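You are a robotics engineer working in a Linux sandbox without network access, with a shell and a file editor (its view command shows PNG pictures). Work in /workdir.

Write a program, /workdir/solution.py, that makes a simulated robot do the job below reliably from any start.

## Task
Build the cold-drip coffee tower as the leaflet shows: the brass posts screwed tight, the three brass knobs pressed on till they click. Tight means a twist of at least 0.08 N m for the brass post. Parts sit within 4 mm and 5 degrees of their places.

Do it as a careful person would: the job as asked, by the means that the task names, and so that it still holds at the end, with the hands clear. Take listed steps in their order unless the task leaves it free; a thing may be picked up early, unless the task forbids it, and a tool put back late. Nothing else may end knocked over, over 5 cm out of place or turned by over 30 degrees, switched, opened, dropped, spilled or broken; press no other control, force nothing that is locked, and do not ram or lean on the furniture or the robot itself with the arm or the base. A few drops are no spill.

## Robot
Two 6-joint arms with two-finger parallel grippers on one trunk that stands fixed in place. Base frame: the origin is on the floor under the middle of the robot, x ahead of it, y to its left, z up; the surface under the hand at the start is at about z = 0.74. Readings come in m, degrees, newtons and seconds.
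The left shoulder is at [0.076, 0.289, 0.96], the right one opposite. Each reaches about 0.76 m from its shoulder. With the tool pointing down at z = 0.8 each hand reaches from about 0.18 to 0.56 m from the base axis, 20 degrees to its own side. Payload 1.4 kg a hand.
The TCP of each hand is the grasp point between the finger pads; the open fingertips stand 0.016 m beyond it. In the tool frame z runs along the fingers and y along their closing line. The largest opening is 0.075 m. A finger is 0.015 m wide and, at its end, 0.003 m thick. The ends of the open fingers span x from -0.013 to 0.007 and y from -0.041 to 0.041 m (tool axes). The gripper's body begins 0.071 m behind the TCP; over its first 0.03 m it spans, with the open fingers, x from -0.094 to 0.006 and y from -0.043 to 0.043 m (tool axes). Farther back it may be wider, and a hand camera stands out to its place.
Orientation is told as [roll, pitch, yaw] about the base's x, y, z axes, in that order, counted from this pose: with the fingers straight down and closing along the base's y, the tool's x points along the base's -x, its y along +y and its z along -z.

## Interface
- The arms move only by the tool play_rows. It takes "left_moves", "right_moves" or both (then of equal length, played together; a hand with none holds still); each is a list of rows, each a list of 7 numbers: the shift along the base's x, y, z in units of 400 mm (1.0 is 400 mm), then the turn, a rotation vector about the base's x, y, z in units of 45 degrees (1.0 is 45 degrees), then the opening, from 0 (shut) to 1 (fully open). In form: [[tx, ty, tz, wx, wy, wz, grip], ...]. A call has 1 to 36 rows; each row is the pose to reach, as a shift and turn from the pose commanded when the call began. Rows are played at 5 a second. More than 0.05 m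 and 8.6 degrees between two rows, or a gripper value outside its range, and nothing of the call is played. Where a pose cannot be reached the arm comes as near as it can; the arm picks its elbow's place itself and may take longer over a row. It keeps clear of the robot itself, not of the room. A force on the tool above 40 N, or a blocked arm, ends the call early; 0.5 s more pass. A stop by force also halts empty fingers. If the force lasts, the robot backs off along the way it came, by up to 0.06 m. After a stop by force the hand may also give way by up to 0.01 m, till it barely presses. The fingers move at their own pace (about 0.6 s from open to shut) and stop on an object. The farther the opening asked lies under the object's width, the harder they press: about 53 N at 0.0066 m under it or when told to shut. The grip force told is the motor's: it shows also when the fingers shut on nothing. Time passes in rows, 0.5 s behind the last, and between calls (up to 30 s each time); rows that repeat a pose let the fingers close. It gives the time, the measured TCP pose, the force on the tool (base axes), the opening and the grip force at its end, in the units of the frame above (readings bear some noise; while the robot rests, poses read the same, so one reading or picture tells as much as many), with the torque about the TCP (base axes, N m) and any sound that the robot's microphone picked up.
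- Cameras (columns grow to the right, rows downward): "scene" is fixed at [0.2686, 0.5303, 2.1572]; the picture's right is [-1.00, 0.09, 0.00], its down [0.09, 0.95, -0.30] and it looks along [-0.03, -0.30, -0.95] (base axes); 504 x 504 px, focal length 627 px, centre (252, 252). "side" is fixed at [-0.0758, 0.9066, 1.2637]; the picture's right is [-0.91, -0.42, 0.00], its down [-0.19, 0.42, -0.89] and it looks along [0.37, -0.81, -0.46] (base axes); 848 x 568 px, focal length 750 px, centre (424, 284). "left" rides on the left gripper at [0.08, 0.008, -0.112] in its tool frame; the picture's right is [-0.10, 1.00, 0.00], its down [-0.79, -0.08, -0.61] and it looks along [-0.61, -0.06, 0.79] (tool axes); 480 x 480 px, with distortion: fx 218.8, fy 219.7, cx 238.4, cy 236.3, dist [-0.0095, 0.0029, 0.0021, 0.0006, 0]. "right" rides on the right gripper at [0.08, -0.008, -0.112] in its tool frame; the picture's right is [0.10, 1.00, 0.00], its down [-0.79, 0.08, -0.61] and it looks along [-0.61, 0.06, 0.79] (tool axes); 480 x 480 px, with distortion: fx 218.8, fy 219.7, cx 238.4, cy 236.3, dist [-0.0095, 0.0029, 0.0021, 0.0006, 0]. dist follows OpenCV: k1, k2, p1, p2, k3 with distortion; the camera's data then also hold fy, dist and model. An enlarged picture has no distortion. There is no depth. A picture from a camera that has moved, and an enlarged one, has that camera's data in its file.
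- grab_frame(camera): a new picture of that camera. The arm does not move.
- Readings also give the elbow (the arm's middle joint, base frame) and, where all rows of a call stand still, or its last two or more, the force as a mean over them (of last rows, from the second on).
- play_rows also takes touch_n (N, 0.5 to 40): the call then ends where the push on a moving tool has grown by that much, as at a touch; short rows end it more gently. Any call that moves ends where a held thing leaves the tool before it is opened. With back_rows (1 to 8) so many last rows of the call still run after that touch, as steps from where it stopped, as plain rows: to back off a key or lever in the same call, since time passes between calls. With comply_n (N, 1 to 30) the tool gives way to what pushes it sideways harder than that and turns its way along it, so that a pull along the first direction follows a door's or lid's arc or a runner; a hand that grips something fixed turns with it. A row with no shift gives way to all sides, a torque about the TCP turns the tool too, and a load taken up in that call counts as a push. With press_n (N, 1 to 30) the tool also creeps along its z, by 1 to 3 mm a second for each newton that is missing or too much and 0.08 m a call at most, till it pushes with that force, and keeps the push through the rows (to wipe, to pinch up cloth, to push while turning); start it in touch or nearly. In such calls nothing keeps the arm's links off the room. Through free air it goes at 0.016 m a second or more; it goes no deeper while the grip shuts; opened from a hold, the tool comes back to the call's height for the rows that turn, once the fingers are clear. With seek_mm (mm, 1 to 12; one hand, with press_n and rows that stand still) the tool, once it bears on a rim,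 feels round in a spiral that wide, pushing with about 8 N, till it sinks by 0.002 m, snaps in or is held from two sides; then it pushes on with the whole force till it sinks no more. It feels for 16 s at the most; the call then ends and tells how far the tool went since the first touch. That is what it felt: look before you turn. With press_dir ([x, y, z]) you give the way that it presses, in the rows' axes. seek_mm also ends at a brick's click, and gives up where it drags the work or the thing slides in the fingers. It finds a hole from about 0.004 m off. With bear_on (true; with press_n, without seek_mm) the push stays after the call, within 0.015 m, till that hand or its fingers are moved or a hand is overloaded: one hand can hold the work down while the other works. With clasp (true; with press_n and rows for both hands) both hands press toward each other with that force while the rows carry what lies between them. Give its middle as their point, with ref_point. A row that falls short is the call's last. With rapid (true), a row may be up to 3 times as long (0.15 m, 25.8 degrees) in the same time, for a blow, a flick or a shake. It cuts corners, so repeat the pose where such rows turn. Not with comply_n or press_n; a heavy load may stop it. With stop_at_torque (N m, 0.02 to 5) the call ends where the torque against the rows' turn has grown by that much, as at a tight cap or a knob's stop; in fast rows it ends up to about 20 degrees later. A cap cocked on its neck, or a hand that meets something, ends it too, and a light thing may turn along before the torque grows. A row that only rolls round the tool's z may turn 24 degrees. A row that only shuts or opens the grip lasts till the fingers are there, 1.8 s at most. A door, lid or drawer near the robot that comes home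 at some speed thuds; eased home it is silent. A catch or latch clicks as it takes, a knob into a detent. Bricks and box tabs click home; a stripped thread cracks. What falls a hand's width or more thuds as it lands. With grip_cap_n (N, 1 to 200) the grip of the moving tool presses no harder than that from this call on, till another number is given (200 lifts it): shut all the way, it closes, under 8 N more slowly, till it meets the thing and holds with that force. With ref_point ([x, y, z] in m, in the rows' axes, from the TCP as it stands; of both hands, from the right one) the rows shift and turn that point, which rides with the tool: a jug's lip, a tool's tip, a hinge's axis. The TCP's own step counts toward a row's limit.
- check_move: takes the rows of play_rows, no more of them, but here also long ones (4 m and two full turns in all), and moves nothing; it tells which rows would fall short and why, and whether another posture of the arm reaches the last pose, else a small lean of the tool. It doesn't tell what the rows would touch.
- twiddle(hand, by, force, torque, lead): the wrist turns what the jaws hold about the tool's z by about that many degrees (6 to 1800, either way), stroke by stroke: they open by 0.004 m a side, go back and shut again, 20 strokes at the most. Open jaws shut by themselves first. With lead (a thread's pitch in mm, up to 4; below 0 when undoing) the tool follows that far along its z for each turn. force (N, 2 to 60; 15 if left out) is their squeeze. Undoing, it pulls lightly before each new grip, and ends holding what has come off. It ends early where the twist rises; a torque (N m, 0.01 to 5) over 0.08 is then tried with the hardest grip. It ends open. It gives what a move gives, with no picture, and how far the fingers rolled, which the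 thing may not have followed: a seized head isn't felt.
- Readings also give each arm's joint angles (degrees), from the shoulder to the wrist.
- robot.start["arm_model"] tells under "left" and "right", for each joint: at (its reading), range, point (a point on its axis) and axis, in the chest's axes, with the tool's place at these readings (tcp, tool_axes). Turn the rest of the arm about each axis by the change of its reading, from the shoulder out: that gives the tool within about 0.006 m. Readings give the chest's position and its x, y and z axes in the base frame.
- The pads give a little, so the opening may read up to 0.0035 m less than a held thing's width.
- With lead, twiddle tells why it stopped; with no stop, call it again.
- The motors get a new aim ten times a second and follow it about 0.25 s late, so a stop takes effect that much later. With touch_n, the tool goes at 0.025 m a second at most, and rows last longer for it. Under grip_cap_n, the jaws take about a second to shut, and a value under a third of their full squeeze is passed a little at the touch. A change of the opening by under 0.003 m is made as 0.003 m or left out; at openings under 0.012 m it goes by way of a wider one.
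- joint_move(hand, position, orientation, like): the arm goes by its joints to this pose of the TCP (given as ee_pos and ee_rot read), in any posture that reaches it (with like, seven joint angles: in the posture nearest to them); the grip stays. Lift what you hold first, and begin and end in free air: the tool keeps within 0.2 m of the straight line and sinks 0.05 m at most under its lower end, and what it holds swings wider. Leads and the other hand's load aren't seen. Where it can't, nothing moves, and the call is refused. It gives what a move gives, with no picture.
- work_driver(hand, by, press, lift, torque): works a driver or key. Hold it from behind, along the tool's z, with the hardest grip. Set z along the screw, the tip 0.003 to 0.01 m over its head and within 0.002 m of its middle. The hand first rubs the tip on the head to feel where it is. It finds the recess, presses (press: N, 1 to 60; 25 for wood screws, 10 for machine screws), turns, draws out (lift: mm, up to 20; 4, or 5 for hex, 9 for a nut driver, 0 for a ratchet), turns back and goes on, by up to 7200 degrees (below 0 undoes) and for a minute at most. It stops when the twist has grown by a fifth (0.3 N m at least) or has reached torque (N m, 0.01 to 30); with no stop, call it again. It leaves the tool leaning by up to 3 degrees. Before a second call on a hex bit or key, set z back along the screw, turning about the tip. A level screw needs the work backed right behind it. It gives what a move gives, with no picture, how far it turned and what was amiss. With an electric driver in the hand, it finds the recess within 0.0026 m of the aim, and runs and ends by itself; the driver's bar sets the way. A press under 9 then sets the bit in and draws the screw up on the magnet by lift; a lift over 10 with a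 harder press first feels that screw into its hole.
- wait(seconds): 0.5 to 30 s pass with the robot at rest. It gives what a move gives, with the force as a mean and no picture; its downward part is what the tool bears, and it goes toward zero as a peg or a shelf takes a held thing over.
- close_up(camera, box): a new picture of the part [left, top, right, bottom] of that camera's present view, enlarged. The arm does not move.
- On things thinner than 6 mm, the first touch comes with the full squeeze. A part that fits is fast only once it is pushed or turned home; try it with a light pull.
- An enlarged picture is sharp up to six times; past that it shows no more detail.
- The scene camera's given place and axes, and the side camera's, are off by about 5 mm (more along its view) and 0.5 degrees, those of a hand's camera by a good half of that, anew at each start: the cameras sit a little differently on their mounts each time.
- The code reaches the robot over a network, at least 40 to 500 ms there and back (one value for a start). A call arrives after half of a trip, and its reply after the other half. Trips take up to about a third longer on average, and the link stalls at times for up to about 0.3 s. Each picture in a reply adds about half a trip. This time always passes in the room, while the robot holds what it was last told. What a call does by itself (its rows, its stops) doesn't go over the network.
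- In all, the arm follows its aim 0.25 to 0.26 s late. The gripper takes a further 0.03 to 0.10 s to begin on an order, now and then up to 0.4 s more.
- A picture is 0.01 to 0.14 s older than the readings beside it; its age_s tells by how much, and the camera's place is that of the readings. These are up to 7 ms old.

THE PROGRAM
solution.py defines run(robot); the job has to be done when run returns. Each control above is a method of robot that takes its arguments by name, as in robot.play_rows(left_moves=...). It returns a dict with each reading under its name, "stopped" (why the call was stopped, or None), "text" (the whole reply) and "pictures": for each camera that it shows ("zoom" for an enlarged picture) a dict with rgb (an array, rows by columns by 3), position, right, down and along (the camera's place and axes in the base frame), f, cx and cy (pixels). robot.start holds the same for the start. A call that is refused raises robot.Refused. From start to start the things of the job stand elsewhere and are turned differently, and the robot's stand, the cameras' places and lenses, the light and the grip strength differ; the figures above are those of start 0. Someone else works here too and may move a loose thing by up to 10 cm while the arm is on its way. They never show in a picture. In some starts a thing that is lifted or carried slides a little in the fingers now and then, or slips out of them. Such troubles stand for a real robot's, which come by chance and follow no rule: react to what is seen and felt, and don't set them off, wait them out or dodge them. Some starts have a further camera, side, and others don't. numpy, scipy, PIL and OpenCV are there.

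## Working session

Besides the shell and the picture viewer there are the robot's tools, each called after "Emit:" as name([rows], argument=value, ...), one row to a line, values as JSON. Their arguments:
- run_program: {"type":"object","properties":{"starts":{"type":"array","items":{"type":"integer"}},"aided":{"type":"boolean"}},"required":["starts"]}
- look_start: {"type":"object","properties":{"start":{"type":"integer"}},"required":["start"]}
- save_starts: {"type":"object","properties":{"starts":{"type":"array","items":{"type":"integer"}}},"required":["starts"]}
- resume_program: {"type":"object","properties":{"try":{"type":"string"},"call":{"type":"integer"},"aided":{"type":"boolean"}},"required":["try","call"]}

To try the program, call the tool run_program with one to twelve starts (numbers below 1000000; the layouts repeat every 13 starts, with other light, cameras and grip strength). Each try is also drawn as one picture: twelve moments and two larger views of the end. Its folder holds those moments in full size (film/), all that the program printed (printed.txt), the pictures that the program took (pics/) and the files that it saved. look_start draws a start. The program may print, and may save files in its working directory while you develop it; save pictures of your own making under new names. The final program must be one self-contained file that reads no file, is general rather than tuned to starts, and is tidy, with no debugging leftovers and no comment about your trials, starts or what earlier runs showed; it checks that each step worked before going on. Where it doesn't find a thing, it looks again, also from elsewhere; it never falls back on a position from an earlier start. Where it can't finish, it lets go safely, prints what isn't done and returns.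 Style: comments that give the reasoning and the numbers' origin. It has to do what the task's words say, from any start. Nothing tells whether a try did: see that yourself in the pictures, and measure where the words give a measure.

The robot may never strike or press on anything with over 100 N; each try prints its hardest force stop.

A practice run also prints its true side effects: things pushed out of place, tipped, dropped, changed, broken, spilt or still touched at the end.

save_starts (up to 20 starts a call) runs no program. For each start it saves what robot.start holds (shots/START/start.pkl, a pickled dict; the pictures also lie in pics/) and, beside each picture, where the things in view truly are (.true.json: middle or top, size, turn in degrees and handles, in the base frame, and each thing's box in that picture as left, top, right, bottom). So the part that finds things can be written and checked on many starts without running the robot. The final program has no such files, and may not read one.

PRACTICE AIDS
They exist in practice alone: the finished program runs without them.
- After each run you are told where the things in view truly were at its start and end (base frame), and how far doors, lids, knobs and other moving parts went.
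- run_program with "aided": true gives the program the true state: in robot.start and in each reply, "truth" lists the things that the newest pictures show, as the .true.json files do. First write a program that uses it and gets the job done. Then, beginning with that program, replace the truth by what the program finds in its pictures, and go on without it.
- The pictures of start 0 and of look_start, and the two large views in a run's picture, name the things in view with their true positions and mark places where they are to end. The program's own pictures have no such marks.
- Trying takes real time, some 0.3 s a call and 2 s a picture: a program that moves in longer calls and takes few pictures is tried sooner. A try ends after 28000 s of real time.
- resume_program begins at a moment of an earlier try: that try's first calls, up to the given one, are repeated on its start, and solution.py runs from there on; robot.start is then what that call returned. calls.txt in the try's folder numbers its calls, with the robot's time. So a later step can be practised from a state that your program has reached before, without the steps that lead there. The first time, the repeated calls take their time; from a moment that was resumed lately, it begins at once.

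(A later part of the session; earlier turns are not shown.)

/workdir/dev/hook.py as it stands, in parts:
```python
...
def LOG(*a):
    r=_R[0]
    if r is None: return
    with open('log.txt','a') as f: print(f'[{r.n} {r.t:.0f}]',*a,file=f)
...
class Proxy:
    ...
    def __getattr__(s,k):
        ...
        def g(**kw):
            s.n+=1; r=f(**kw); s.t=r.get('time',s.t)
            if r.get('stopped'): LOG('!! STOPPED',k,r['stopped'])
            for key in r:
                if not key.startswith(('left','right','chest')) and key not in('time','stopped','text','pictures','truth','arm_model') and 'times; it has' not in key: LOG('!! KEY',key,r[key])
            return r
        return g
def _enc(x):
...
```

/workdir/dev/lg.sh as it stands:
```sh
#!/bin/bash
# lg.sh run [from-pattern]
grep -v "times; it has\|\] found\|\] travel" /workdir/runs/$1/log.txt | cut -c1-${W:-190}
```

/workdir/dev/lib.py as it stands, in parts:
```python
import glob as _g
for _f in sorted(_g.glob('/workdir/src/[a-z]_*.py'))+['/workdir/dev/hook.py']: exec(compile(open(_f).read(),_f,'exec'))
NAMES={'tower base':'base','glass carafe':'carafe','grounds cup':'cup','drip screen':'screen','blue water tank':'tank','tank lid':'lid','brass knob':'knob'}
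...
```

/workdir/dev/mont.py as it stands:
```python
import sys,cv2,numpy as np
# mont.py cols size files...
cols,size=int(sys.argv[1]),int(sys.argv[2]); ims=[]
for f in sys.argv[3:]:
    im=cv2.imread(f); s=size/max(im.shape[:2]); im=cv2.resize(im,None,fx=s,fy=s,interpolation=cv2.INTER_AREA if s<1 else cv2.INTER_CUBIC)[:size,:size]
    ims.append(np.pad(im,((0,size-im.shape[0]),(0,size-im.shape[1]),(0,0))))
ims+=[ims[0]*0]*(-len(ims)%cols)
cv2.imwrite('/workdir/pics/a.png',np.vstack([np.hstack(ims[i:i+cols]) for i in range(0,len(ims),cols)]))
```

```bash
cd /workdir; W=170 dev/lg.sh 016_start4 | grep -v "stroke\|gripped\|lifted\|\]   tower" | sed -n '3,400p' | head -170
```

```text
[104 166] ==== checkpoint 01
[104 166] PICK brass post right cost 0.18 tilt 23 tip 66 [413.16  99.01 754.  ]
[107 196] locate brass post 0.65 162 [ 1.01 -3.75  0.12  0.13  0.2  -0.  ]
[111 201]   settle 0.6889268174630433
[116 209]   held brass post 0.76 126 [-0.22  1.02  0.06 -0.46 -0.09 -0.  ]
[122 215]   settle 0.7 land [-0.69 -0.53 11.  ] dip [-0.3  -0.31  9.79]
[123 216]    down [1.35 2.19 7.5 ] F [ 6.3  5.6 -0.8] M [-0.06  0.1   0.04] w 13.9 g 54
[124 217]    down [1.88 2.78 3.48] F [-3.6 -2.  -0.4] M [-0.08  0.22  0.07] w 13.9 g 54
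[127 220] INSPECT brass post 0.73 163 [ 0.55 -1.2   2.03  0.57  0.4  -0.  ]
[127 220] TIGHTEN right 7.499999999999999 220.00000000000003
[165 312]   proof lag [ 0.29  0.44  0.24  0.63 -0.3   0.34] F [8.4 3.4 0.6] M [-0.2   0.42  0.09] w 13.9 g 54
[174 331]   proof lag [ 0.28  0.23  0.51  0.4  -0.7   1.93] F [-1.3 -3.3  1.1] M [-0.04  0.05  0.32] w 13.9 g 54
[177 334] INSPECT brass post 0.73 147 [-1.46  0.31 -2.52  0.38 -0.08 -0.  ]
[177 334] ==== checkpoint 02
[177 334] PICK brass post left cost 0.24 tilt 23 tip 52 [433.5  147.28 754.  ]
[180 349] locate brass post 0.74 158 [-3.9  -2.16 -1.43  0.13 -0.06  0.  ]
[183 353]   settle 0.36426379005618964
[188 361]   held brass post 0.77 87 [ 0.64 -0.27 -0.46  0.11 -0.14  0.  ]
[194 368]   settle 0.5 land [-0.14  0.36 11.  ] dip [-0.13  0.32  8.95]
[195 369]    down [ 0.3  -0.55  4.43] F [ 4.7 -2.6 -2.1] M [-0.11  0.1  -0.02] w 14.1 g 54
[198 372] INSPECT brass post 0.77 163 [-0.14 -0.01  3.82  0.08 -0.1  -0.  ]
[198 372] TIGHTEN right 7.499999999999999 220.00000000000003
[245 484]   proof lag [ 0.32 -0.25  0.29  0.59 -0.37  0.53] F [5.1 3.7 1.9] M [-0.08  0.13  0.06] w 13.8 g 54
[255 503]   proof lag [ 0.14 -0.16  0.21  0.93 -0.43  1.74] F [8.2 5.8 1.8] M [-0.19  0.2   0.24] w 13.8 g 54
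[258 506] INSPECT brass post 0.75 147 [-1.86 -0.15 -1.64  0.13  0.24 -0.  ]
[258 506] ==== checkpoint 03
[258 506] PICK brass post left cost 0.15 tilt 23 tip 66 [453.58 195.77 754.  ]
[261 521] locate brass post 0.71 159 [-4.45 -1.16 -1.45  0.27 -0.09  0.  ]
[264 525]   settle 0.2340789823935681
[269 535]   held brass post 0.81 124 [ 1.02 -0.75 -1.31 -0.25  0.46  0.  ]
[272 539]   settle 0.6 land [-0.15  0.55 11.  ] dip [0.15 0.16 5.8 ]
[273 540]    down [ 0.41 -2.25  3.79] F [ 7.6 -8.5 -1. ] M [ 0.22  0.25 -0.01] w 13.9 g 54
[276 543] INSPECT brass post 0.75 162 [-1.08 -0.42  1.86  0.25 -0.45 -0.  ]
[276 543] TIGHTEN right 7.499999999999999 220.00000000000003
[314 648]   proof lag [ 0.15  0.17  0.52  0.43 -0.3   0.55] F [2.7 1.2 2.6] M [-0.05 -0.11  0.09] w 13.8 g 54
[322 665]   proof lag [ 0.22  0.17  0.05  0.45 -0.74  1.55] F [-0.6 -2.3 -0.5] M [ 0.   -0.02  0.26] w 13.8 g 54
[325 668] INSPECT brass post 0.64 147 [-0.55 -0.02 -1.45  0.03 -0.25  0.  ]
[325 668] ==== checkpoint 04
[325 668] PICK carafe right cost 0.74 tilt 30 tip 33 [ 596.56 -438.26  740.  ]
[327 677] locate carafe 0.53 290 [-5.52 -1.06 -1.99 -0.24  0.11 -0.  ]
[331 681]   settle 0.8548712028188652
[335 692]   held carafe 0.57 295 [ 0.16  0.09  1.34 -0.68  0.24  0.  ]
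[337 695]   held carafe 0.41 295 [ 0.12  0.18 -0.09  0.24 -0.09 -0.  ]
[342 700]   settle 0.5 land [ 0.02 -0.21  5.  ] dip [-0.58 -0.12  1.3 ]
[345 703] INSPECT carafe 0.59 243 [-0.7   0.59 -0.54 -0.05 -0.08 -0.  ]
[345 703] ==== checkpoint 05
[345 703] PICK dark shelf left cost 0.28 tilt 30 tip 2 [608.01 132.3  740.  ]
[348 719] locate dark shelf 0.76 241 [-2.23  1.84 -4.58  0.27  0.09  0.17]
[354 725]   settle 1.0626356950515614
[359 735]   held dark shelf 0.78 195 [ 1.17 -0.83  0.16  0.95  0.38  1.56]
[361 738]   settle 0.6 land [-0.    0.16 22.  ] dip [-0.15  0.45 16.5 ]
[362 739]    down [ 0.1  -0.36  6.75] F [ 4.8 -3.2  0.3] M [ 0.09  0.01 -0.01] w 20.5 g 55
[363 741]    down [ 0.23 -0.99 -0.32] F [-0.3  0.8  2.6] M [0.1  0.08 0.01] w 20.5 g 54
[366 743] INSPECT dark shelf 0.77 196 [-0.52  0.58 -0.09 -0.06  0.08 -0.18]
[366 743] ==== checkpoint 06
[366 743] PICK cup right cost 0.15 tilt 23 tip 30 [ 502.25 -188.05  740.  ]
[369 759] locate cup 0.55 330 [-4.62 -0.1  -1.55 -0.15  0.12 -0.  ]
[375 765]   settle 0.4350903109448326
[380 775]   held cup 0.57 278 [-0.01  0.08  1.09 -0.51  0.3   0.  ]
[385 780]   settle 0.7 land [ 0.18  0.52 18.  ] dip [-1.47 -0.47 11.13]
[386 782]    down [-1.68  0.52  3.43] F [ 3.7  3.2 -0.1] M [-0.06  0.   -0.05] w 55.4 g 26
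[387 783]    down [-1.95  0.71  1.04] F [-1.4 -0.9  2. ] M [-0.05  0.06  0.01] w 55.4 g 26
[390 785] INSPECT cup 0.61 262 [0.02 2.07 0.44 0.26 0.16 0.  ]
[390 785] ==== checkpoint 07
[390 785] PICK screen right cost 0.22 tilt 30 tip 7 [ 630.61 -164.01  740.  ]
[392 793] locate screen 0.59 106 [-6.9  -2.1  -0.68 -0.03 -0.08 -0.  ]
[396 797]   settle 1.0261487612526456
[401 806]   held screen 0.64 76 [-0.02  0.01 -0.11  0.09 -0.81 -0.  ]
[404 810]   settle 0.4 land [ 0.29  0.12 12.  ] dip [ 2.08  1.94 13.32]
[405 812]    down [ 2.88  2.55 13.87] F [5.3 3.  1.3] M [ 0.    0.09 -0.02] w 11.4 g 54
[407 812]   held screen 0.59 77 [ 0.14  0.01  0.1  -0.24 -0.5  -0.  ]
[410 816]   settle 0.6 land [-0.46 -0.26 12.  ] dip [-1.39 -0.96  4.53]
[411 818]    down [-0.32  1.49  1.26] F [3.3 3.  1.5] M [-0.01  0.05 -0.07] w 11.4 g 54
[414 820] INSPECT screen 0.67 109 [ 0.68 -0.78  0.77  0.05 -0.39 -0.  ]
[414 820] ==== checkpoint 08
[414 820] PICK black post right cost 0.24 tilt 23 tip 50 [360.73 116.86 754.  ]
[416 828] locate black post 0.75 140 [2.03 0.1  0.5  0.09 0.21 0.  ]
[422 834]   settle 0.7889397703357129
[427 845]   held black post 0.83 105 [ 0.    1.53  0.17 -0.95 -0.01 -0.  ]
[431 850]   settle 0.5 land [ 0.39 -0.12 12.  ] dip [-0.13  0.81  9.37]
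[432 851]    down [ 0.26  1.21 10.09] F [4.5 1.5 2.1] M [-0.05  0.13 -0.05] w 13.6 g 55
[434 852]   held black post 0.83 105 [ 0.01 -0.14 -0.15 -0.29  0.05  0.  ]
[439 857]   settle 0.8 land [ 0.03  0.68 12.  ] dip [-0.77  0.35  9.84]
[440 858]    down [-0.19  0.71 10.63] F [4.5 1.9 3.2] M [0.01 0.1  0.05] w 13.6 g 54
[442 859]   held black post 0.82 105 [ 0.12  0.03 -0.08 -0.11 -0.04  0.  ]
[444 862]   settle 0.6 land [-0.26  0.12 12.  ] dip [-0.33  0.06  9.5 ]
[445 863]    down [ 0.02  0.64 10.47] F [4.3 3.1 3.3] M [-0.05  0.11  0.05] w 13.6 g 54
[447 864]   held black post 0.83 105 [ 0.05  0.2  -0.13 -0.22  0.05 -0.  ]
[449 867]   settle 0.4 land [ 0.23  0.28 12.  ] dip [0.43 0.52 9.37]
[450 868]    down [ 0.87  1.15 10.39] F [6.1 3.6 2.5] M [-0.08  0.08  0.08] w 13.6 g 54
[452 869]   held black post 0.82 105 [ 0.04 -0.05  0.04 -0.01 -0.05 -0.  ]
[457 874]   settle 0.4 land [-0.13  0.15 12.  ] dip [0.25 0.38 9.39]
[458 876]    down [0.53 0.4  9.99] F [4.4 1.8 2.5] M [-0.09  0.11  0.01] w 13.6 g 54
[460 876]   held black post 0.83 105 [ 0.01 -0.03 -0.01 -0.11  0.03  0.  ]
[466 883]   settle 0.8 land [ 0.44  0.24 12.  ] dip [-0.34 -0.13  9.06]
[467 884]    down [0.3  1.34 9.65] F [2.9 2.3 1.3] M [-0.11  0.03  0.05] w 13.6 g 54
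[469 885]   held black post 0.83 105 [ 0.05 -0.01  0.08  0.06 -0.06  0.  ]
[473 889]   settle 0.5 land [ 0.46  0.26 12.  ] dip [0.26 0.65 9.02]
[474 890]    down [0.51 0.67 9.69] F [3.9 1.9 2.5] M [-0.03  0.06 -0.04] w 13.6 g 54
[476 892]   held black post 0.82 105 [ 0.09  0.22  0.01  0.07 -0.03 -0.  ]
[478 894]   settle 0.5 land [-0.21  0.33 12.  ] dip [-0.36  0.22  9.47]
[479 896]    down [0.68 1.59 9.83] F [3.6 3.  4. ] M [-0.04  0.12  0.06] w 13.6 g 54
[481 897]   held black post 0.81 105 [-0.09 -0.01  0.07 -0.06  0.05  0.  ]
[483 900]   settle 0.5 land [ 0.23 -0.07 12.  ] dip [-0.28 -0.32  8.05]
[484 901]    down [-0.08 -0.44  8.62] F [4.1 2.6 4.5] M [-0.13  0.13 -0.05] w 13.6 g 54
[486 902]   held black post 0.82 105 [ 0.05 -0.14  0.12  0.03 -0.03 -0.  ]
[493 909]   settle 0.7 land [-0.15  0.63 12.  ] dip [-0.8   0.35  8.6 ]
[494 910]    down [1.36 1.88 2.63] F [2.4 1.9 0.6] M [-0.09  0.04  0.02] w 13.6 g 54
[495 912]    down [ 1.26  2.07 -1.05] F [-6.8 -5.4 -3.6] M [ 0.01 -0.05  0.03] w 13.8 g 54
[498 914] INSPECT black post 0.75 125 [ 0.16 -1.84 -2.07  0.78 -0.54 -0.  ]
[498 914] ==== checkpoint 09
[498 914] PICK black post left cost 0.31 tilt 30 tip 50 [380.58 165.39 754.  ]
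[501 929] locate black post 0.81 141 [-1.72  0.47 -1.01  0.22 -0.03  0.  ]
[504 933]   settle 0.9473609045288504
[509 942]   held black post 0.69 108 [ 0.69 -0.59 -0.83  0.33  0.17  0.  ]
[515 948]   settle 0.8 land [ 0.27 -0.2  12.  ] dip [ 0.09 -0.06  5.66]
[516 949]    down [ 0.4  -1.34  0.85] F [ 5.8 -5.4  3.5] M [ 0.12  0.   -0.01] w 13.8 g 54
[519 952] INSPECT black post 0.7 127 [-1.12 -0.5   0.75  0.18 -0.38  0.  ]
[519 952] ==== checkpoint 10
[519 952] PICK black post left cost 0.37 tilt 30 tip 50 [400.61 213.89 754.  ]
[521 959] locate black post 0.81 140 [-3.02  0.66 -1.26  0.14 -0.    0.  ]
[524 963]   settle 0.3622984644680933
[529 973]   held black post 0.83 106 [ 2.03 -0.44 -0.99  0.01  0.61  0.  ]
[538 982]   settle 0.9 land [ 0.11 -0.36 12.  ] dip [-0.47 -0.2   5.39]
[539 984]    down [-1.29 -2.27 -0.19] F [ 5.3 -6.8  1.3] M [ 0.12 -0.03 -0.02] w 13.8 g 54
[542 986] INSPECT black post 0.8 125 [-0.95 -0.26 -0.96 -0.2  -0.12  0.  ]
[542 986] ==== checkpoint 11
[542 986] PICK pale shelf left cost 0.41 tilt 30 tip 2 [628.22 330.67 740.  ]
[544 996] locate pale shelf 0.67 226 [ 0.72  3.7  -4.75  0.37 -0.21  0.11]
[550 1001]   settle 1.186380906116395
[555 1013]   held pale shelf 0.79 183 [ 1.33 -0.53 -0.86  1.83 -0.66 -0.29]
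[564 1022]   settle 1.0 land [-0.16 -0.05 18.  ] dip [-0.21  0.32 10.37]
[565 1024]    down [ 0.46 -2.12  1.93] F [ 5.5 -4.7  1.7] M [ 0.05  0.05 -0.03] w 25.6 g 54
[566 1025]    down [ 1.36 -2.09  1.16] F [ 6.4 -5.1  1.8] M [0.08 0.05 0.01] w 25.6 g 54
[569 1027] INSPECT pale shelf 0.69 180 [-0.27 -0.13 -0.34 -0.02  0.15  0.5 ]
[569 1027] ==== checkpoint 12
[569 1027] PICK knob right cost 0.21 tilt 23 tip 3 [ 476.13 -380.54  740.  ]
[573 1044] locate knob 0.53 71 [-6.27  0.44 -0.19 -0.02  0.01  0.  ]
[576 1047]   settle 0.7850370736847327
[581 1056]   held knob 0.6 54 [ 1.29 -0.3   0.05 -0.29  0.14 -0.  ]
[584 1060]   settle 0.7 land [0.27 0.03 8.  ] dip [-0.15 -0.21  2.39]
[585 1062]   push 8 z -0.8 F [2.  1.5 6.2] M [-0.01 -0.01  0.01] w 17.0 g 53
[586 1063]   push 14 z -1.8 F [ 5.1  2.7 11.3] M [-0.03  0.02  0.01] w 17.0 g 54
[587 1064]   push 20 z -3.6 F [-0.3 -0.5 14.6] M [ 0.01 -0.02 -0.02] w 17.0 g 54
[588 1065] !! KEY heard snap
[588 1065]   push 26 z -6.2 F [ 0.1  1.  19. ] M [ 0.06 -0.05  0.01] w 16.8 g 54
[589 1066]   push 32 z -10.9 F [-1.2 -1.  23.5] M [ 0.17 -0.15 -0.02] w 16.8 g 53
[592 1068] INSPECT knob 0.6 54 [-0.12 -0.14 -0.47 -0.31  0.31  0.  ]
[592 1068] ==== checkpoint 13
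[592 1068] PICK knob right cost 0.17 tilt 23 tip 3 [ 469.68 -435.28  740.  ]
[594 1076] locate knob 0.53 71 [-6.54 -0.18 -0.04 -0.02  0.01  0.  ]
[599 1081]   settle 0.8010984996770618
[604 1093]   held knob 0.61 55 [ 1.33 -0.27  0.2  -0.31  0.09  0.  ]
[606 1096]   settle 0.6 land [0.23 0.12 8.  ] dip [ 0.86  0.72 -0.07]
[607 1097]   push 8 z -1.9 F [-0.9 -2.1  4.5] M [ 0.   -0.04 -0.01] w 16.8 g 54
[608 1098]   push 14 z -3.0 F [-3.8 -2.8  7.3] M [ 0.05 -0.05  0.  ] w 16.8 g 53
[609 1100] !! KEY heard snap
[609 1100]   push 20 z -5.3 F [ 0.6  2.4 15.4] M [ 0.01  0.05 -0.04] w 16.8 g 54
[610 1100]   push 26 z -6.5 F [-1.5 -1.3 18.4] M [ 0.11 -0.08  0.04] w 16.8 g 54
[611 1102]   push 32 z -10.4 F [ 1.2  1.8 24.9] M [ 0.08 -0.07  0.01] w 16.8 g 54
[614 1104] INSPECT knob 0.6 54 [-0.17 -0.12 -0.61 -0.36 -0.13 -0.  ]
[614 1104] ==== checkpoint 14
[614 1104] PICK knob left cost 0.66 tilt 45 tip 3 [601.48 -19.66 740.  ]
[618 1123] locate knob 0.56 71 [-0.97 -5.49 -2.04 -0.   -0.   -0.  ]
[621 1127]   settle 0.49469096007498914
[626 1137]   held knob 0.59 49 [ 0.29 -0.69 -0.62 -0.09  0.26  0.  ]
[630 1142]   settle 0.7 land [-0.33  0.32  8.  ] dip [-0.04  0.12  1.53]
[631 1143]   push 8 z 0.7 F [-2.5  2.3  5.8] M [-0.1  -0.11 -0.03] w 16.5 g 54
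[632 1144]   push 14 z -0.6 F [ 0.   0.6 11.5] M [-0.12 -0.16 -0.01] w 16.5 g 54
[633 1146] !! STOPPED play_rows stopped in row 2 (left hand): the arm was blocked; the commanded pose is now the measured one
```

View /workdir/runs/016_start4/film.png

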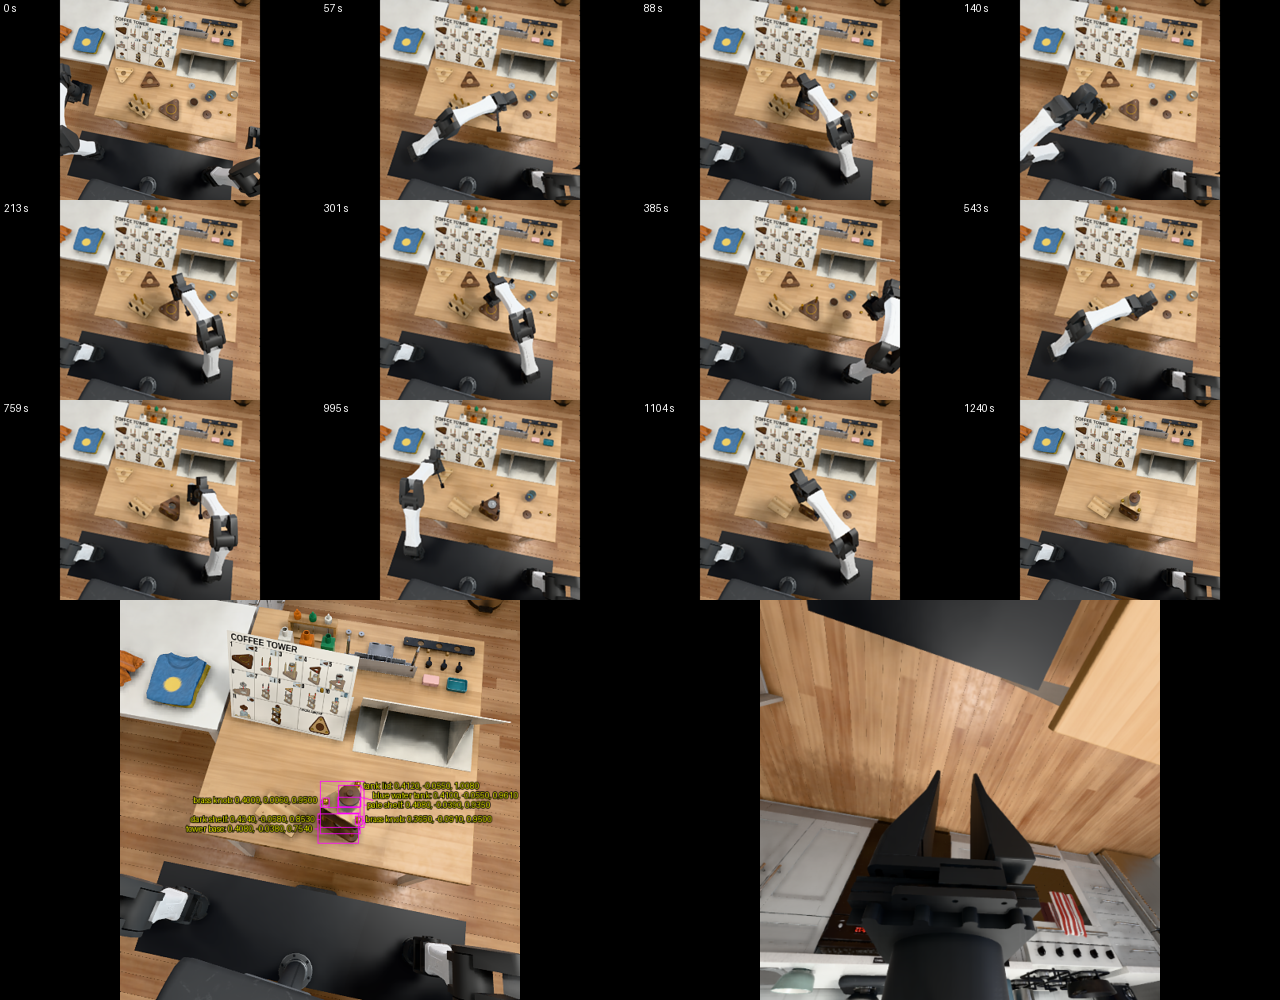

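```bash
cd /workdir; W=150 dev/lg.sh 016_start4 | grep -v "stroke\|gripped\|lifted\|\]   tower\|KEY stopped" | sed -n '/^.633/,$p'; echo; W=150 dev/lg.sh 016_start6 | grep -v "stroke\|gripped\|lifted\|\]   tower\|KEY stopped\|  held\|locate\|  settle [0-9.]*$\|checkp" | sed -n '3,$p' | cut -c1-140
```

```text
[633 1146] !! STOPPED play_rows stopped in row 2 (left hand): the arm was blocked; the commanded pose is now the measured one
[633 1146] !! KEY stops so far 1
[633 1146]   push 20 z 2.8 F [-0.6  1.6 -1. ] M [-0.07 -0.01  0.  ] w 16.5 g 54
[634 1146] !! KEY stops so far 1
[635 1149] !! STOPPED play_rows stopped in row 6 (left hand): the arm was blocked; the commanded pose is now the measured one
[635 1149] !! KEY heard snap
[635 1149] !! KEY stops so far 2
[635 1149]   push 26 z -0.1 F [-1.   0.4  3.2] M [-0.07  0.05  0.04] w 16.5 g 54
[636 1150] !! KEY stops so far 2
[637 1152] !! STOPPED play_rows stopped in row 6 (left hand): the arm was blocked; the commanded pose is now the measured one
[637 1152] !! KEY stops so far 3
[637 1152]   push 32 z -0.3 F [-0.4  0.8  5.2] M [-0.06  0.11  0.02] w 16.5 g 53
[638 1153] !! KEY stops so far 3
[639 1154] !! KEY stops so far 3
[640 1155] !! KEY stops so far 3
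[641 1155] INSPECT knob 0.53 55 [-0.67 -0.47 -0.41 -0.17 -0.11 -0.  ]
[641 1155] ==== checkpoint 15
[641 1155] PICK tank right cost 0.34 tilt 30 tip 52 [ 560.66 -288.    740.  ]
[642 1164] !! KEY stops so far 3
[643 1171] !! KEY stops so far 3
[644 1171] locate tank 0.51 317 [-4.25 -0.35 -1.9  -0.33  0.12  0.  ]
[645 1172] !! KEY stops so far 3
[646 1174] !! KEY stops so far 3
[647 1174] !! KEY stops so far 3
[648 1175] !! KEY stops so far 3
[649 1176] !! KEY stops so far 3
[650 1177] !! KEY stops so far 3
[651 1178] !! KEY stops so far 3
[652 1179] !! KEY stops so far 3
[652 1179]   settle 1.2223727760045142
[653 1180] !! KEY stops so far 3
[654 1182] !! KEY stops so far 3
[655 1188] !! KEY stops so far 3
[656 1190] !! KEY stops so far 3
[657 1190]   held tank 0.51 273 [ 0.44 -1.64  0.83  0.2   0.31 -0.  ]
[658 1191] !! KEY stops so far 3
[659 1192] !! KEY stops so far 3
[660 1194] !! KEY stops so far 3
[660 1194]   settle 0.6 land [ 0.   -0.54 16.  ] dip [-0.21 -2.26  7.19]
[661 1195] !! KEY stops so far 3
[661 1195]    down [ 0.08 -2.16  0.23] F [5.6 3.8 3.5] M [-0.06  0.07  0.07] w 56.0 g 26
[662 1196] !! KEY stops so far 3
[663 1198] !! KEY stops so far 3
[664 1198] INSPECT tank 0.59 203 [-1.98  0.35 -0.32 -0.05  0.14 -0.  ]
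[664 1198] ==== checkpoint 16
[664 1198] PICK lid right cost 0.28 tilt 30 tip 16 [ 441.58 -289.76  740.  ]
[665 1206] !! KEY stops so far 3
[666 1206] locate lid 0.53 157 [-4.18  0.27 -1.09 -0.1   0.03 -0.  ]
[667 1208] !! KEY stops so far 3
[668 1208] !! KEY stops so far 3
[669 1209] !! KEY stops so far 3
[670 1211] !! KEY stops so far 3
[671 1212] !! KEY stops so far 3
[671 1212]   settle 0.9755842020999437
[672 1213] !! KEY stops so far 3
[673 1214] !! KEY stops so far 3
[674 1222] !! KEY stops so far 3
[675 1223] !! KEY stops so far 3
[676 1223]   held lid 0.62 135 [ 0.71 -0.3   0.94  0.47 -0.23 -0.  ]
[677 1224] !! KEY stops so far 3
[678 1225] !! KEY stops so far 3
[679 1226] !! KEY stops so far 3
[680 1227] !! KEY stops so far 3
[681 1228] !! KEY stops so far 3
[681 1228]   settle 0.8 land [ 0.27 -0.63  7.  ] dip [ 1.   -1.39  1.16]
[682 1230] !! KEY stops so far 3
[683 1231] !! KEY stops so far 3
[684 1231] INSPECT lid 0.64 155 [-1.69 -0.87 -0.73 -0.25 -0.11 -0.  ]
[685 1239] !! KEY stops so far 3

[103 168] PICK brass post right cost 0.20 tilt 23 tip 66 [329.55 139.11 754.  ]
[119 217]   settle 0.7 land [ 0.55  0.35 11.  ] dip [0.26 0.18 9.96]
[120 218]    down [1.88 1.6  6.48] F [ 3.6  2.  -1. ] M [0.02 0.06 0.04] w 13.9 g 54
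[121 219]    down [2.8  0.87 3.75] F [-3.5 -3.   0.9] M [0.   0.24 0.03] w 13.9 g 55
[124 222] INSPECT brass post 0.74 162 [ 0.4  -1.63  1.53  0.72  0.41  0.  ]
[124 222] TIGHTEN right 7.499999999999999 220.00000000000003
[163 319]   proof lag [ 0.33  0.23  0.6   0.26 -0.28  0.46] F [3.6 1.  2.3] M [ 0.03 -0.08  0.07] w 13.9 g 54
[170 335]   proof lag [ 0.36  0.17  0.62  0.33 -0.48  1.45] F [ 2.3 -0.1  1.2] M [-0.06  0.01  0.25] w 13.9 g 54
[173 338] INSPECT brass post 0.75 148 [-1.88  0.64 -2.79  0.51  0.09  0.  ]
[173 338] PICK brass post left cost 0.21 tilt 15 tip 66 [323.68 243.03 754.  ]
[191 374]   settle 0.8 land [-0.27  0.19 11.  ] dip [-0.32  0.22  7.93]
[192 375]    down [-0.76 -0.21  5.02] F [ 4.5 -4.4 -0.2] M [ 0.06  0.28 -0.06] w 13.9 g 54
[195 378] INSPECT brass post 0.76 162 [-0.19 -0.12  3.53  0.18 -0.16 -0.  ]
[195 378] TIGHTEN left 7.499999999999999 220.0
[239 480]   proof lag [-0.13 -0.3   0.33  0.53  0.17 -0.72] F [-1.6  0.4  1.4] M [-0.16  0.05  0.09] w 13.9 g 54
[247 497]   proof lag [-0.37  0.18  0.59  0.48  0.52 -1.75] F [ 0.9 -2.4  2.4] M [0.   0.04 0.23] w 13.9 g 54
[250 501] INSPECT brass post 0.71 150 [-0.14  0.61 -0.66  0.12  0.09 -0.  ]
[250 501] PICK brass post left cost 0.17 tilt 23 tip 66 [325.31 190.92 754.  ]
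[269 537]   settle 0.7 land [ 0.11 -0.39 11.  ] dip [ 0.13 -1.05  9.11]
[270 538]    down [-0.08 -1.83  4.09] F [ 5.  -5.8 -1.2] M [0.22 0.12 0.06] w 13.9 g 54
[273 542] INSPECT brass post 0.7 163 [-1.45 -0.38  1.33  0.17 -0.72 -0.  ]
[273 542] TIGHTEN right 7.499999999999999 220.00000000000003
[313 649]   proof lag [ 0.35  0.15  0.5   0.41 -0.29  0.56] F [3.1 0.2 1.8] M [-0.01 -0.04  0.06] w 13.9 g 54
[321 666]   proof lag [ 0.34 -0.44  0.48  0.57 -0.5   1.37] F [4.  0.3 0.6] M [-0.03 -0.1   0.2 ] w 13.9 g 54
[324 669] INSPECT brass post 0.66 147 [-0.37 -0.01 -1.52  0.04 -0.37 -0.  ]
[324 669] PICK carafe right cost 0.77 tilt 30 tip 33 [ 559.89 -184.41  740.  ]
[340 701]   settle 0.3 land [0.2  0.25 5.  ] dip [-0.79 -0.54  0.36]
[343 704] INSPECT carafe 0.58 202 [-0.23  0.9  -0.54 -0.08 -0.27  0.  ]
[343 704] PICK dark shelf left cost 0.27 tilt 15 tip 2 [414.47 197.72 740.  ]
[358 738]   settle 0.6 land [ 0.42 -0.02 22.  ] dip [-0.94  0.85 14.02]
[359 739]    down [-1.27 -0.41  4.18] F [ 4.9 -5.5  0.2] M [0.06 0.01 0.  ] w 21.4 g 54
[360 740]    down [-0.78 -1.01  0.73] F [ 5.  -4.7  1.8] M [-0.03  0.09  0.  ] w 21.4 g 54
[363 742] INSPECT dark shelf 0.73 176 [-0.7   0.28 -0.   -0.07  0.21 -0.1 ]
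[363 742] PICK cup right cost 0.15 tilt 23 tip 30 [ 524.16 -288.85  740.  ]
[379 778]   settle 0.5 land [-0.27 -0.14 18.  ] dip [-1.18 -0.78 10.12]
[380 779]    down [-0.55 -0.07  1.81] F [1.8 2.4 1.1] M [-0.1   0.04  0.04] w 53.8 g 26
[381 780]    down [-0.68 -0.34  0.62] F [0.8 0.3 3.8] M [-0.15  0.13  0.02] w 53.8 g 26
[384 783] INSPECT cup 0.62 280 [-1.19  0.83  0.59  0.37  0.34  0.  ]
[384 783] PICK screen left cost 0.22 tilt 30 tip 7 [528.56  -2.53 740.  ]
[405 823]   settle 0.7 land [-0.36  0.48 12.  ] dip [-1.51  1.44  5.27]
[406 824]    down [-1.14 -1.08  1.03] F [ 4.9 -3.9  4.2] M [ 0.01  0.08 -0.06] w 11.5 g 54
[409 827] INSPECT screen 0.74 109 [-0.36  1.02  1.04  0.27  0.67 -0.  ]
[409 827] PICK black post right cost 0.24 tilt 23 tip 50 [271.05 136.79 754.  ]
[428 870]   settle 0.7 land [ 0.18 -0.31 12.  ] dip [ 0.29 -0.25 10.89]
[429 871]    down [ 1.7   1.85 11.67] F [4.5 2.7 1.5] M [-0.09  0.01 -0.02] w 13.7 g 54
[434 876]   settle 0.5 land [-0.23  0.26 12.  ] dip [-0.64  0.3  10.09]
[435 877]    down [2.15 1.95 5.11] F [5.6 2.6 0.4] M [-0.02  0.04  0.08] w 13.7 g 54
[442 884]   settle 0.4 land [-0.05 -0.29 12.  ] dip [ 0.1  -0.32  9.82]
[443 885]    down [4.1  1.26 6.85] F [4.6 3.2 1.1] M [-0.04  0.04 -0.02] w 13.7 g 54
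[448 891]   settle 0.6 land [ 0.4   0.15 12.  ] dip [0.52 0.22 5.3 ]
[449 892]    down [ 1.86  0.98 -1.04] F [4.7 3.3 1.9] M [-0.03  0.06 -0.05] w 13.7 g 54
[452 894] INSPECT black post 0.73 125 [ 0.88 -1.99 -1.91  1.03  0.55 -0.  ]
[452 894] PICK black post right cost 0.29 tilt 30 tip 50 [269.16 189.2  754.  ]
[469 925]   settle 0.4 land [ 0.16 -0.12 12.  ] dip [ 0.53  0.18 11.09]
[470 926]    down [2.47 3.83 7.57] F [ 3.5  2.4 -0.2] M [-0.08  0.02 -0.04] w 13.7 g 54
[476 932]   settle 0.2 land [ 0.15  0.05 12.  ] dip [ 0.33  0.59 10.2 ]
[477 933]    down [2.63 3.61 7.87] F [6.  4.4 0.4] M [-0.04  0.09  0.02] w 13.7 g 54
[481 937]   settle 0.6 land [ 0.04  0.1  12.  ] dip [ 0.19  0.21 10.02]
[482 938]    down [ 4.    3.38 10.83] F [3.1 2.3 1.8] M [-0.02  0.07 -0.01] w 13.7 g 54
[487 943]   settle 0.6 land [-0.07 -0.17 12.  ] dip [ 0.45  0.65 10.06]
[488 944]    down [1.87 2.56 6.6 ] F [4.9 3.7 0.8] M [-0.04  0.05  0.01] w 13.7 g 54
[489 946]    down [ 1.82  3.23 -0.6 ] F [0.7 0.  1.9] M [-0.07  0.04  0.02] w 13.7 g 54
[492 948] INSPECT black post 0.76 125 [ 1.44 -2.85 -1.89  0.97  1.13 -0.  ]
[492 948] PICK black post right cost 0.34 tilt 30 tip 50 [267.45 241.24 754.  ]
[513 983]   settle 0.7 land [-0.28  0.03 12.  ] dip [-0.16  0.12  3.9 ]
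[514 984]    down [0.76 1.57 1.06] F [1.7 1.2 1.6] M [-0.06  0.13  0.05] w 13.7 g 54
[517 987] INSPECT black post 0.63 128 [0.26 0.19 0.27 0.18 0.49 0.  ]
[517 987] PICK pale shelf left cost 0.46 tilt 30 tip 2 [473.68 354.98 740.  ]
[534 1025]   settle 0.7 land [ 0.02  0.08 18.  ] dip [-0.34  0.44  9.8 ]
[535 1026]    down [-0.62 -0.27  0.75] F [ 4.1 -4.8  1.2] M [0.1  0.03 0.01] w 27.1 g 54
[538 1029] INSPECT pale shelf 0.69 175 [-0.58  0.18  0.01 -0.22  0.28  0.1 ]
[538 1029] PICK knob right cost 0.17 tilt 23 tip 3 [ 440.62 -303.75  740.  ]
[557 1067]   settle 0.7 land [0.35 0.26 8.  ] dip [0.74 0.48 0.83]
[558 1068]   push 8 z 0.3 F [-1.5 -1.6  5.4] M [-0.02 -0.04  0.03] w 16.8 g 54
[559 1069]   push 14 z -1.3 F [ 0.6  1.5 12.3] M [ 0.05 -0.04  0.04] w 16.8 g 54
[560 1070] !! KEY heard snap
[560 1070]   push 20 z -3.0 F [-3.3 -0.9 13.8] M [ 0.1  -0.11  0.  ] w 16.8 g 54
[561 1071]   push 26 z -4.6 F [-1.4 -0.7 19.9] M [ 0.2  -0.14  0.05] w 16.8 g 54
[562 1072]   push 32 z -9.6 F [-1.3 -0.8 22.8] M [ 0.27 -0.22 -0.04] w 16.8 g 54
[565 1075] INSPECT knob 0.6 54 [ 0.39 -0.12 -0.44 -0.09  0.39  0.  ]
[565 1075] PICK knob left cost 0.23 tilt 23 tip 3 [406.45  72.17 740.  ]
[579 1108]   settle 0.6 land [ 0.13 -0.29  8.  ] dip [-0.61 -0.43  0.57]
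[580 1110]   push 8 z -0.1 F [-0.9  0.8  5.7] M [-0.07 -0.04 -0.01] w 16.8 g 54
[581 1110] !! KEY heard snap
[581 1110]   push 14 z -2.3 F [ 1.3  0.4 12.2] M [-0.13 -0.02  0.02] w 16.8 g 54
[582 1112]   push 20 z -2.9 F [ 1.4 -1.2 16.6] M [-0.12 -0.02 -0.03] w 16.8 g 54
[583 1113]   push 26 z -3.8 F [-1.4  0.4 18.9] M [-0.18 -0.1   0.  ] w 16.8 g 54
[584 1114]   push 32 z -10.4 F [-0.6  2.  23.5] M [-0.22 -0.16  0.03] w 16.8 g 54
[585 1115] !! STOPPED play_rows stopped in row 2 (left hand): the force on the tool passed its limit at 60 N (the readings are from after th
[585 1115] !! KEY stops so far 1, the hardest at 60 N
[586 1116] !! KEY stops so far 1, the hardest at 60 N
[587 1117] !! KEY stops so far 1, the hardest at 60 N
[588 1117] INSPECT knob 0.51 55 [-0.23 -0.05 -0.22 -0.06  0.09  0.  ]
[588 1117] PICK knob right cost 0.22 tilt 23 tip 3 [ 329.41 -219.88  740.  ]
[589 1126] !! KEY stops so far 1, the hardest at 60 N
[590 1133] !! KEY stops so far 1, the hardest at 60 N
[592 1134] !! KEY stops so far 1, the hardest at 60 N
[593 1136] !! KEY stops so far 1, the hardest at 60 N
[594 1136] !! KEY stops so far 1, the hardest at 60 N
[595 1137] !! KEY stops so far 1, the hardest at 60 N
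[596 1139] !! KEY stops so far 1, the hardest at 60 N
[597 1145] !! KEY stops so far 1, the hardest at 60 N
[598 1146] !! KEY stops so far 1, the hardest at 60 N
[600 1148] !! KEY stops so far 1, the hardest at 60 N
[601 1149] !! KEY stops so far 1, the hardest at 60 N
[602 1150] !! KEY stops so far 1, the hardest at 60 N
[602 1150]   settle 0.4 land [ 0.13 -0.12  8.  ] dip [-0.09 -0.31  1.16]
[603 1151] !! KEY stops so far 1, the hardest at 60 N
[603 1151]   push 8 z 0.6 F [0.3 0.7 5.8] M [-0.01 -0.02 -0.01] w 16.6 g 54
[604 1153] !! KEY stops so far 1, the hardest at 60 N
[604 1153]   push 14 z -0.4 F [ 0.9  0.8 11.8] M [ 0.04 -0.03  0.01] w 16.6 g 54
[605 1154] !! KEY stops so far 1, the hardest at 60 N
[605 1154]   push 20 z -1.2 F [-1.1 -0.6 12.9] M [ 0.06 -0.13 -0.01] w 16.6 g 54
[606 1155] !! KEY heard snap
[606 1155] !! KEY stops so far 1, the hardest at 60 N
[606 1155]   push 26 z -3.3 F [ 0.2  1.1 20. ] M [ 0.06 -0.05 -0.01] w 16.6 g 54
[607 1156] !! KEY stops so far 1, the hardest at 60 N
[607 1156]   push 32 z -8.0 F [ 0.4  1.  22.7] M [ 0.2  -0.18 -0.01] w 16.6 g 54
[608 1157] !! STOPPED play_rows stopped in row 2 (right hand): the force on the tool passed its limit at 45 N (the readings are from after t
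[608 1157] !! KEY stops so far 2, the hardest at 60 N
[609 1158] !! KEY stops so far 2, the hardest at 60 N
[610 1159] !! KEY stops so far 2, the hardest at 60 N
[611 1159] INSPECT knob 0.51 56 [ 0.45  0.16 -0.03 -0.08  0.06 -0.  ]
[611 1159] PICK tank right cost 0.34 tilt 30 tip 52 [ 457.61 -416.24  740.  ]
[612 1167] !! KEY stops so far 2, the hardest at 60 N
[614 1169] !! KEY stops so far 2, the hardest at 60 N
[615 1170] !! KEY stops so far 2, the hardest at 60 N
[616 1172] !! KEY stops so far 2, the hardest at 60 N
[617 1173] !! KEY stops so far 2, the hardest at 60 N
[618 1180] !! KEY stops so far 2, the hardest at 60 N
[619 1182] !! KEY stops so far 2, the hardest at 60 N
[621 1183] !! KEY stops so far 2, the hardest at 60 N
[622 1184] !! KEY stops so far 2, the hardest at 60 N
[623 1186] !! KEY stops so far 2, the hardest at 60 N
[623 1186]   settle 0.7 land [ 0.26  0.29 16.  ] dip [0.02 0.12 8.1 ]
[624 1187] !! KEY stops so far 2, the hardest at 60 N
[624 1187]    down [0.24 0.97 0.28] F [6.3 5.4 2.9] M [-0.02  0.06  0.09] w 57.4 g 27
[625 1188] !! KEY stops so far 2, the hardest at 60 N
[626 1190] !! KEY stops so far 2, the hardest at 60 N
[627 1190] INSPECT tank 0.56 203 [-0.11 -0.08 -0.15 -0.24  0.22 -0.  ]
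[627 1190] PICK lid right cost 0.43 tilt 30 tip 16 [ 330.13 -328.87  740.  ]
[628 1199] !! KEY stops so far 2, the hardest at 60 N
[630 1200] !! KEY stops so far 2, the hardest at 60 N
[631 1201] !! KEY stops so far 2, the hardest at 60 N
[632 1202] !! KEY stops so far 2, the hardest at 60 N
[633 1203] !! KEY stops so far 2, the hardest at 60 N
[634 1204] !! KEY stops so far 2, the hardest at 60 N
[635 1212] !! KEY stops so far 2, the hardest at 60 N
[636 1213] !! KEY stops so far 2, the hardest at 60 N
[638 1214] !! KEY stops so far 2, the hardest at 60 N
[639 1216] !! KEY stops so far 2, the hardest at 60 N
[640 1216] !! KEY stops so far 2, the hardest at 60 N
[641 1217] !! KEY stops so far 2, the hardest at 60 N
[642 1219] !! KEY stops so far 2, the hardest at 60 N
[642 1219]   settle 0.6 land [0.25 0.03 7.  ] dip [0.56 0.26 0.13]
[643 1220] !! KEY stops so far 2, the hardest at 60 N
[644 1221] !! KEY stops so far 2, the hardest at 60 N
[645 1221] INSPECT lid 0.64 154 [ 0.45 -0.48 -0.68 -0.37 -0.13 -0.  ]
[646 1230] !! KEY stops so far 2, the hardest at 60 N
```

```bash
cd /workdir; python3 - <<'E'
p='dev/hook.py'; s=open(p).read()
a=s.index("            for key in r:"); b=s.index("            return r\n")
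s=s[:a]+"            if r.get('heard'): LOG('!! HEARD',r['heard'])\n"+s[b:]
s=s.replace("LOG('!! STOPPED',k,r['stopped'])","LOG('!! STOPPED',r['stopped'][:90])")
open(p,'w').write(s)
E
sed -i 's/times; it has/times; it has\\|KEY stop/' dev/lg.sh; ls runs/016_start6/pics | sed -n '150,156p'; cat dev/lib.py | head -30; du -sh runs; df -h /workdir | tail -1; python3 dev/mont.py 3 480 runs/016_start6/dbg/{0173b,0250b,0492b,0465,0484,0509}.jpg; ls runs/016_start6/dbg | grep "^04[5-9].*jpg" | tr '\n' ' '
```

```text
116_zoom.png
118_zoom.json
118_zoom.png
119_zoom.json
119_zoom.png
120_zoom.json
120_zoom.png
import glob as _g
for _f in sorted(_g.glob('/workdir/src/[a-z]_*.py'))+['/workdir/dev/hook.py']: exec(compile(open(_f).read(),_f,'exec'))
NAMES={'tower base':'base','glass carafe':'carafe','grounds cup':'cup','drip screen':'screen','blue water tank':'tank','tank lid':'lid','brass knob':'knob'}
def tpose(t):
    n=NAMES.get(t['name'],t['name']); T=upright((*t['centre'][:2],t['foot_top_z'][0]),(t['yaw']+90)*DEG)
    if n=='base' or 'shelf' in n: T=T@pose((-.015,0,0))
    return n,T
def mkview(rgb,focal,centre):
    return View(dict(rgb=rgb,f=focal[0],fy=focal[1],cx=centre[0]+.5,cy=centre[1]+.5,right=[1,0,0],down=[0,1,0],along=[0,0,1],position=[0,0,0]))
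def fit_dims(make,par,items,rounds=4,spans=(1.2,.8,.5),free=None):
    """items: [view,T,leeway,prior]; par in mm"""
    names=free or list(par)
    for rd in range(rounds):
        A=np.eye(len(names))/2.**2; g=np.zeros(len(names)); S=make(**par); qs=[]
        for it in items:
            v,T,lee,prior=it[:4]
            f=v.refine(S,T,lee,spans=spans,prior=prior); it[1]=T=f.T; qs.append(f.score)
            P,W,u,n=v.edges(S,T); eye=inv(T)[:3,3]; P0=S.edges(eye)[0]
            idx=np.linalg.norm(P[:,None]-P0[None],axis=2).argmin(1)
            sc=v.focal[0]*MM/apply(T,P)[:,2]; sp=np.maximum(spans[0]*sc,1.5); r,st=v.nearest_edges(u,n,sp)
            w=W*st**2/(4*((.15*sc)**2+.16))/(1+(2*r/sp)**2)**2
            Jp=np.stack([((v.pixels(apply(T@nudge(e*1e-5),P))-u)*n).sum(1)/1e-5 for e in np.eye(6)],1); cols=[]
            for k in names:
                P1=make(**dict(par,**{k:par[k]+1e-4})).edges(eye)[0]
                cols.append(((v.pixels(apply(T,P1[idx]))-u)*n).sum(1)/1e-4 if len(P1)==len(P0) else 0*r)
            Js=np.stack(cols,1); Pi=np.diag(1/np.array(lee)**2)
            Hi=np.linalg.inv(Jp.T@(Jp*w[:,None])+Pi); C=Js.T@(Jp*w[:,None])
            A+=Js.T@(Js*w[:,None])-C@Hi@C.T; g+=Js.T@(w*r)-C@Hi@(Jp.T@(w*r)-Pi@offset(prior,T))
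        for k,x in zip(names,np.linalg.solve(A,g)): par[k]+=float(x)
    print({k:round(par[k],2) for k in names},'q',round(np.mean(qs),3),'sd',np.sqrt(np.diag(np.linalg.inv(A))))
1.5G	runs
/dev/vda        252G  3.1G   79G   4% /
0452.jpg 0452b.jpg 0454.jpg 0465.jpg 0472.jpg 0479.jpg 0484.jpg 0492.jpg 0492b.jpg 0494.jpg 
```

```bash
cd /workdir; python3 dev/mont.py 3 500 runs/016_start6/dbg/{0173b,0250b,0492b,0465,0484,0454}.jpg; ls runs/016_start6/pics | wc -l;  ls runs/016_start6/pics | tail -3; grep -c close_up runs/016_start6/calls.txt; cat runs/016_start6/pics/120_zoom.json
```

```text
322
690_zoom.png
698_zoom.json
698_zoom.png
157
{"position": [0.192, -0.2213, 1.1521], "right": [-0.6694, 0.7418, -0.0412], "down": [0.2728, 0.297, 0.9151], "along": [0.691, 0.6013, -0.4013], "f": 971.0, "cx": 583.7, "cy": 531.4, "age_s": 0.042}
```

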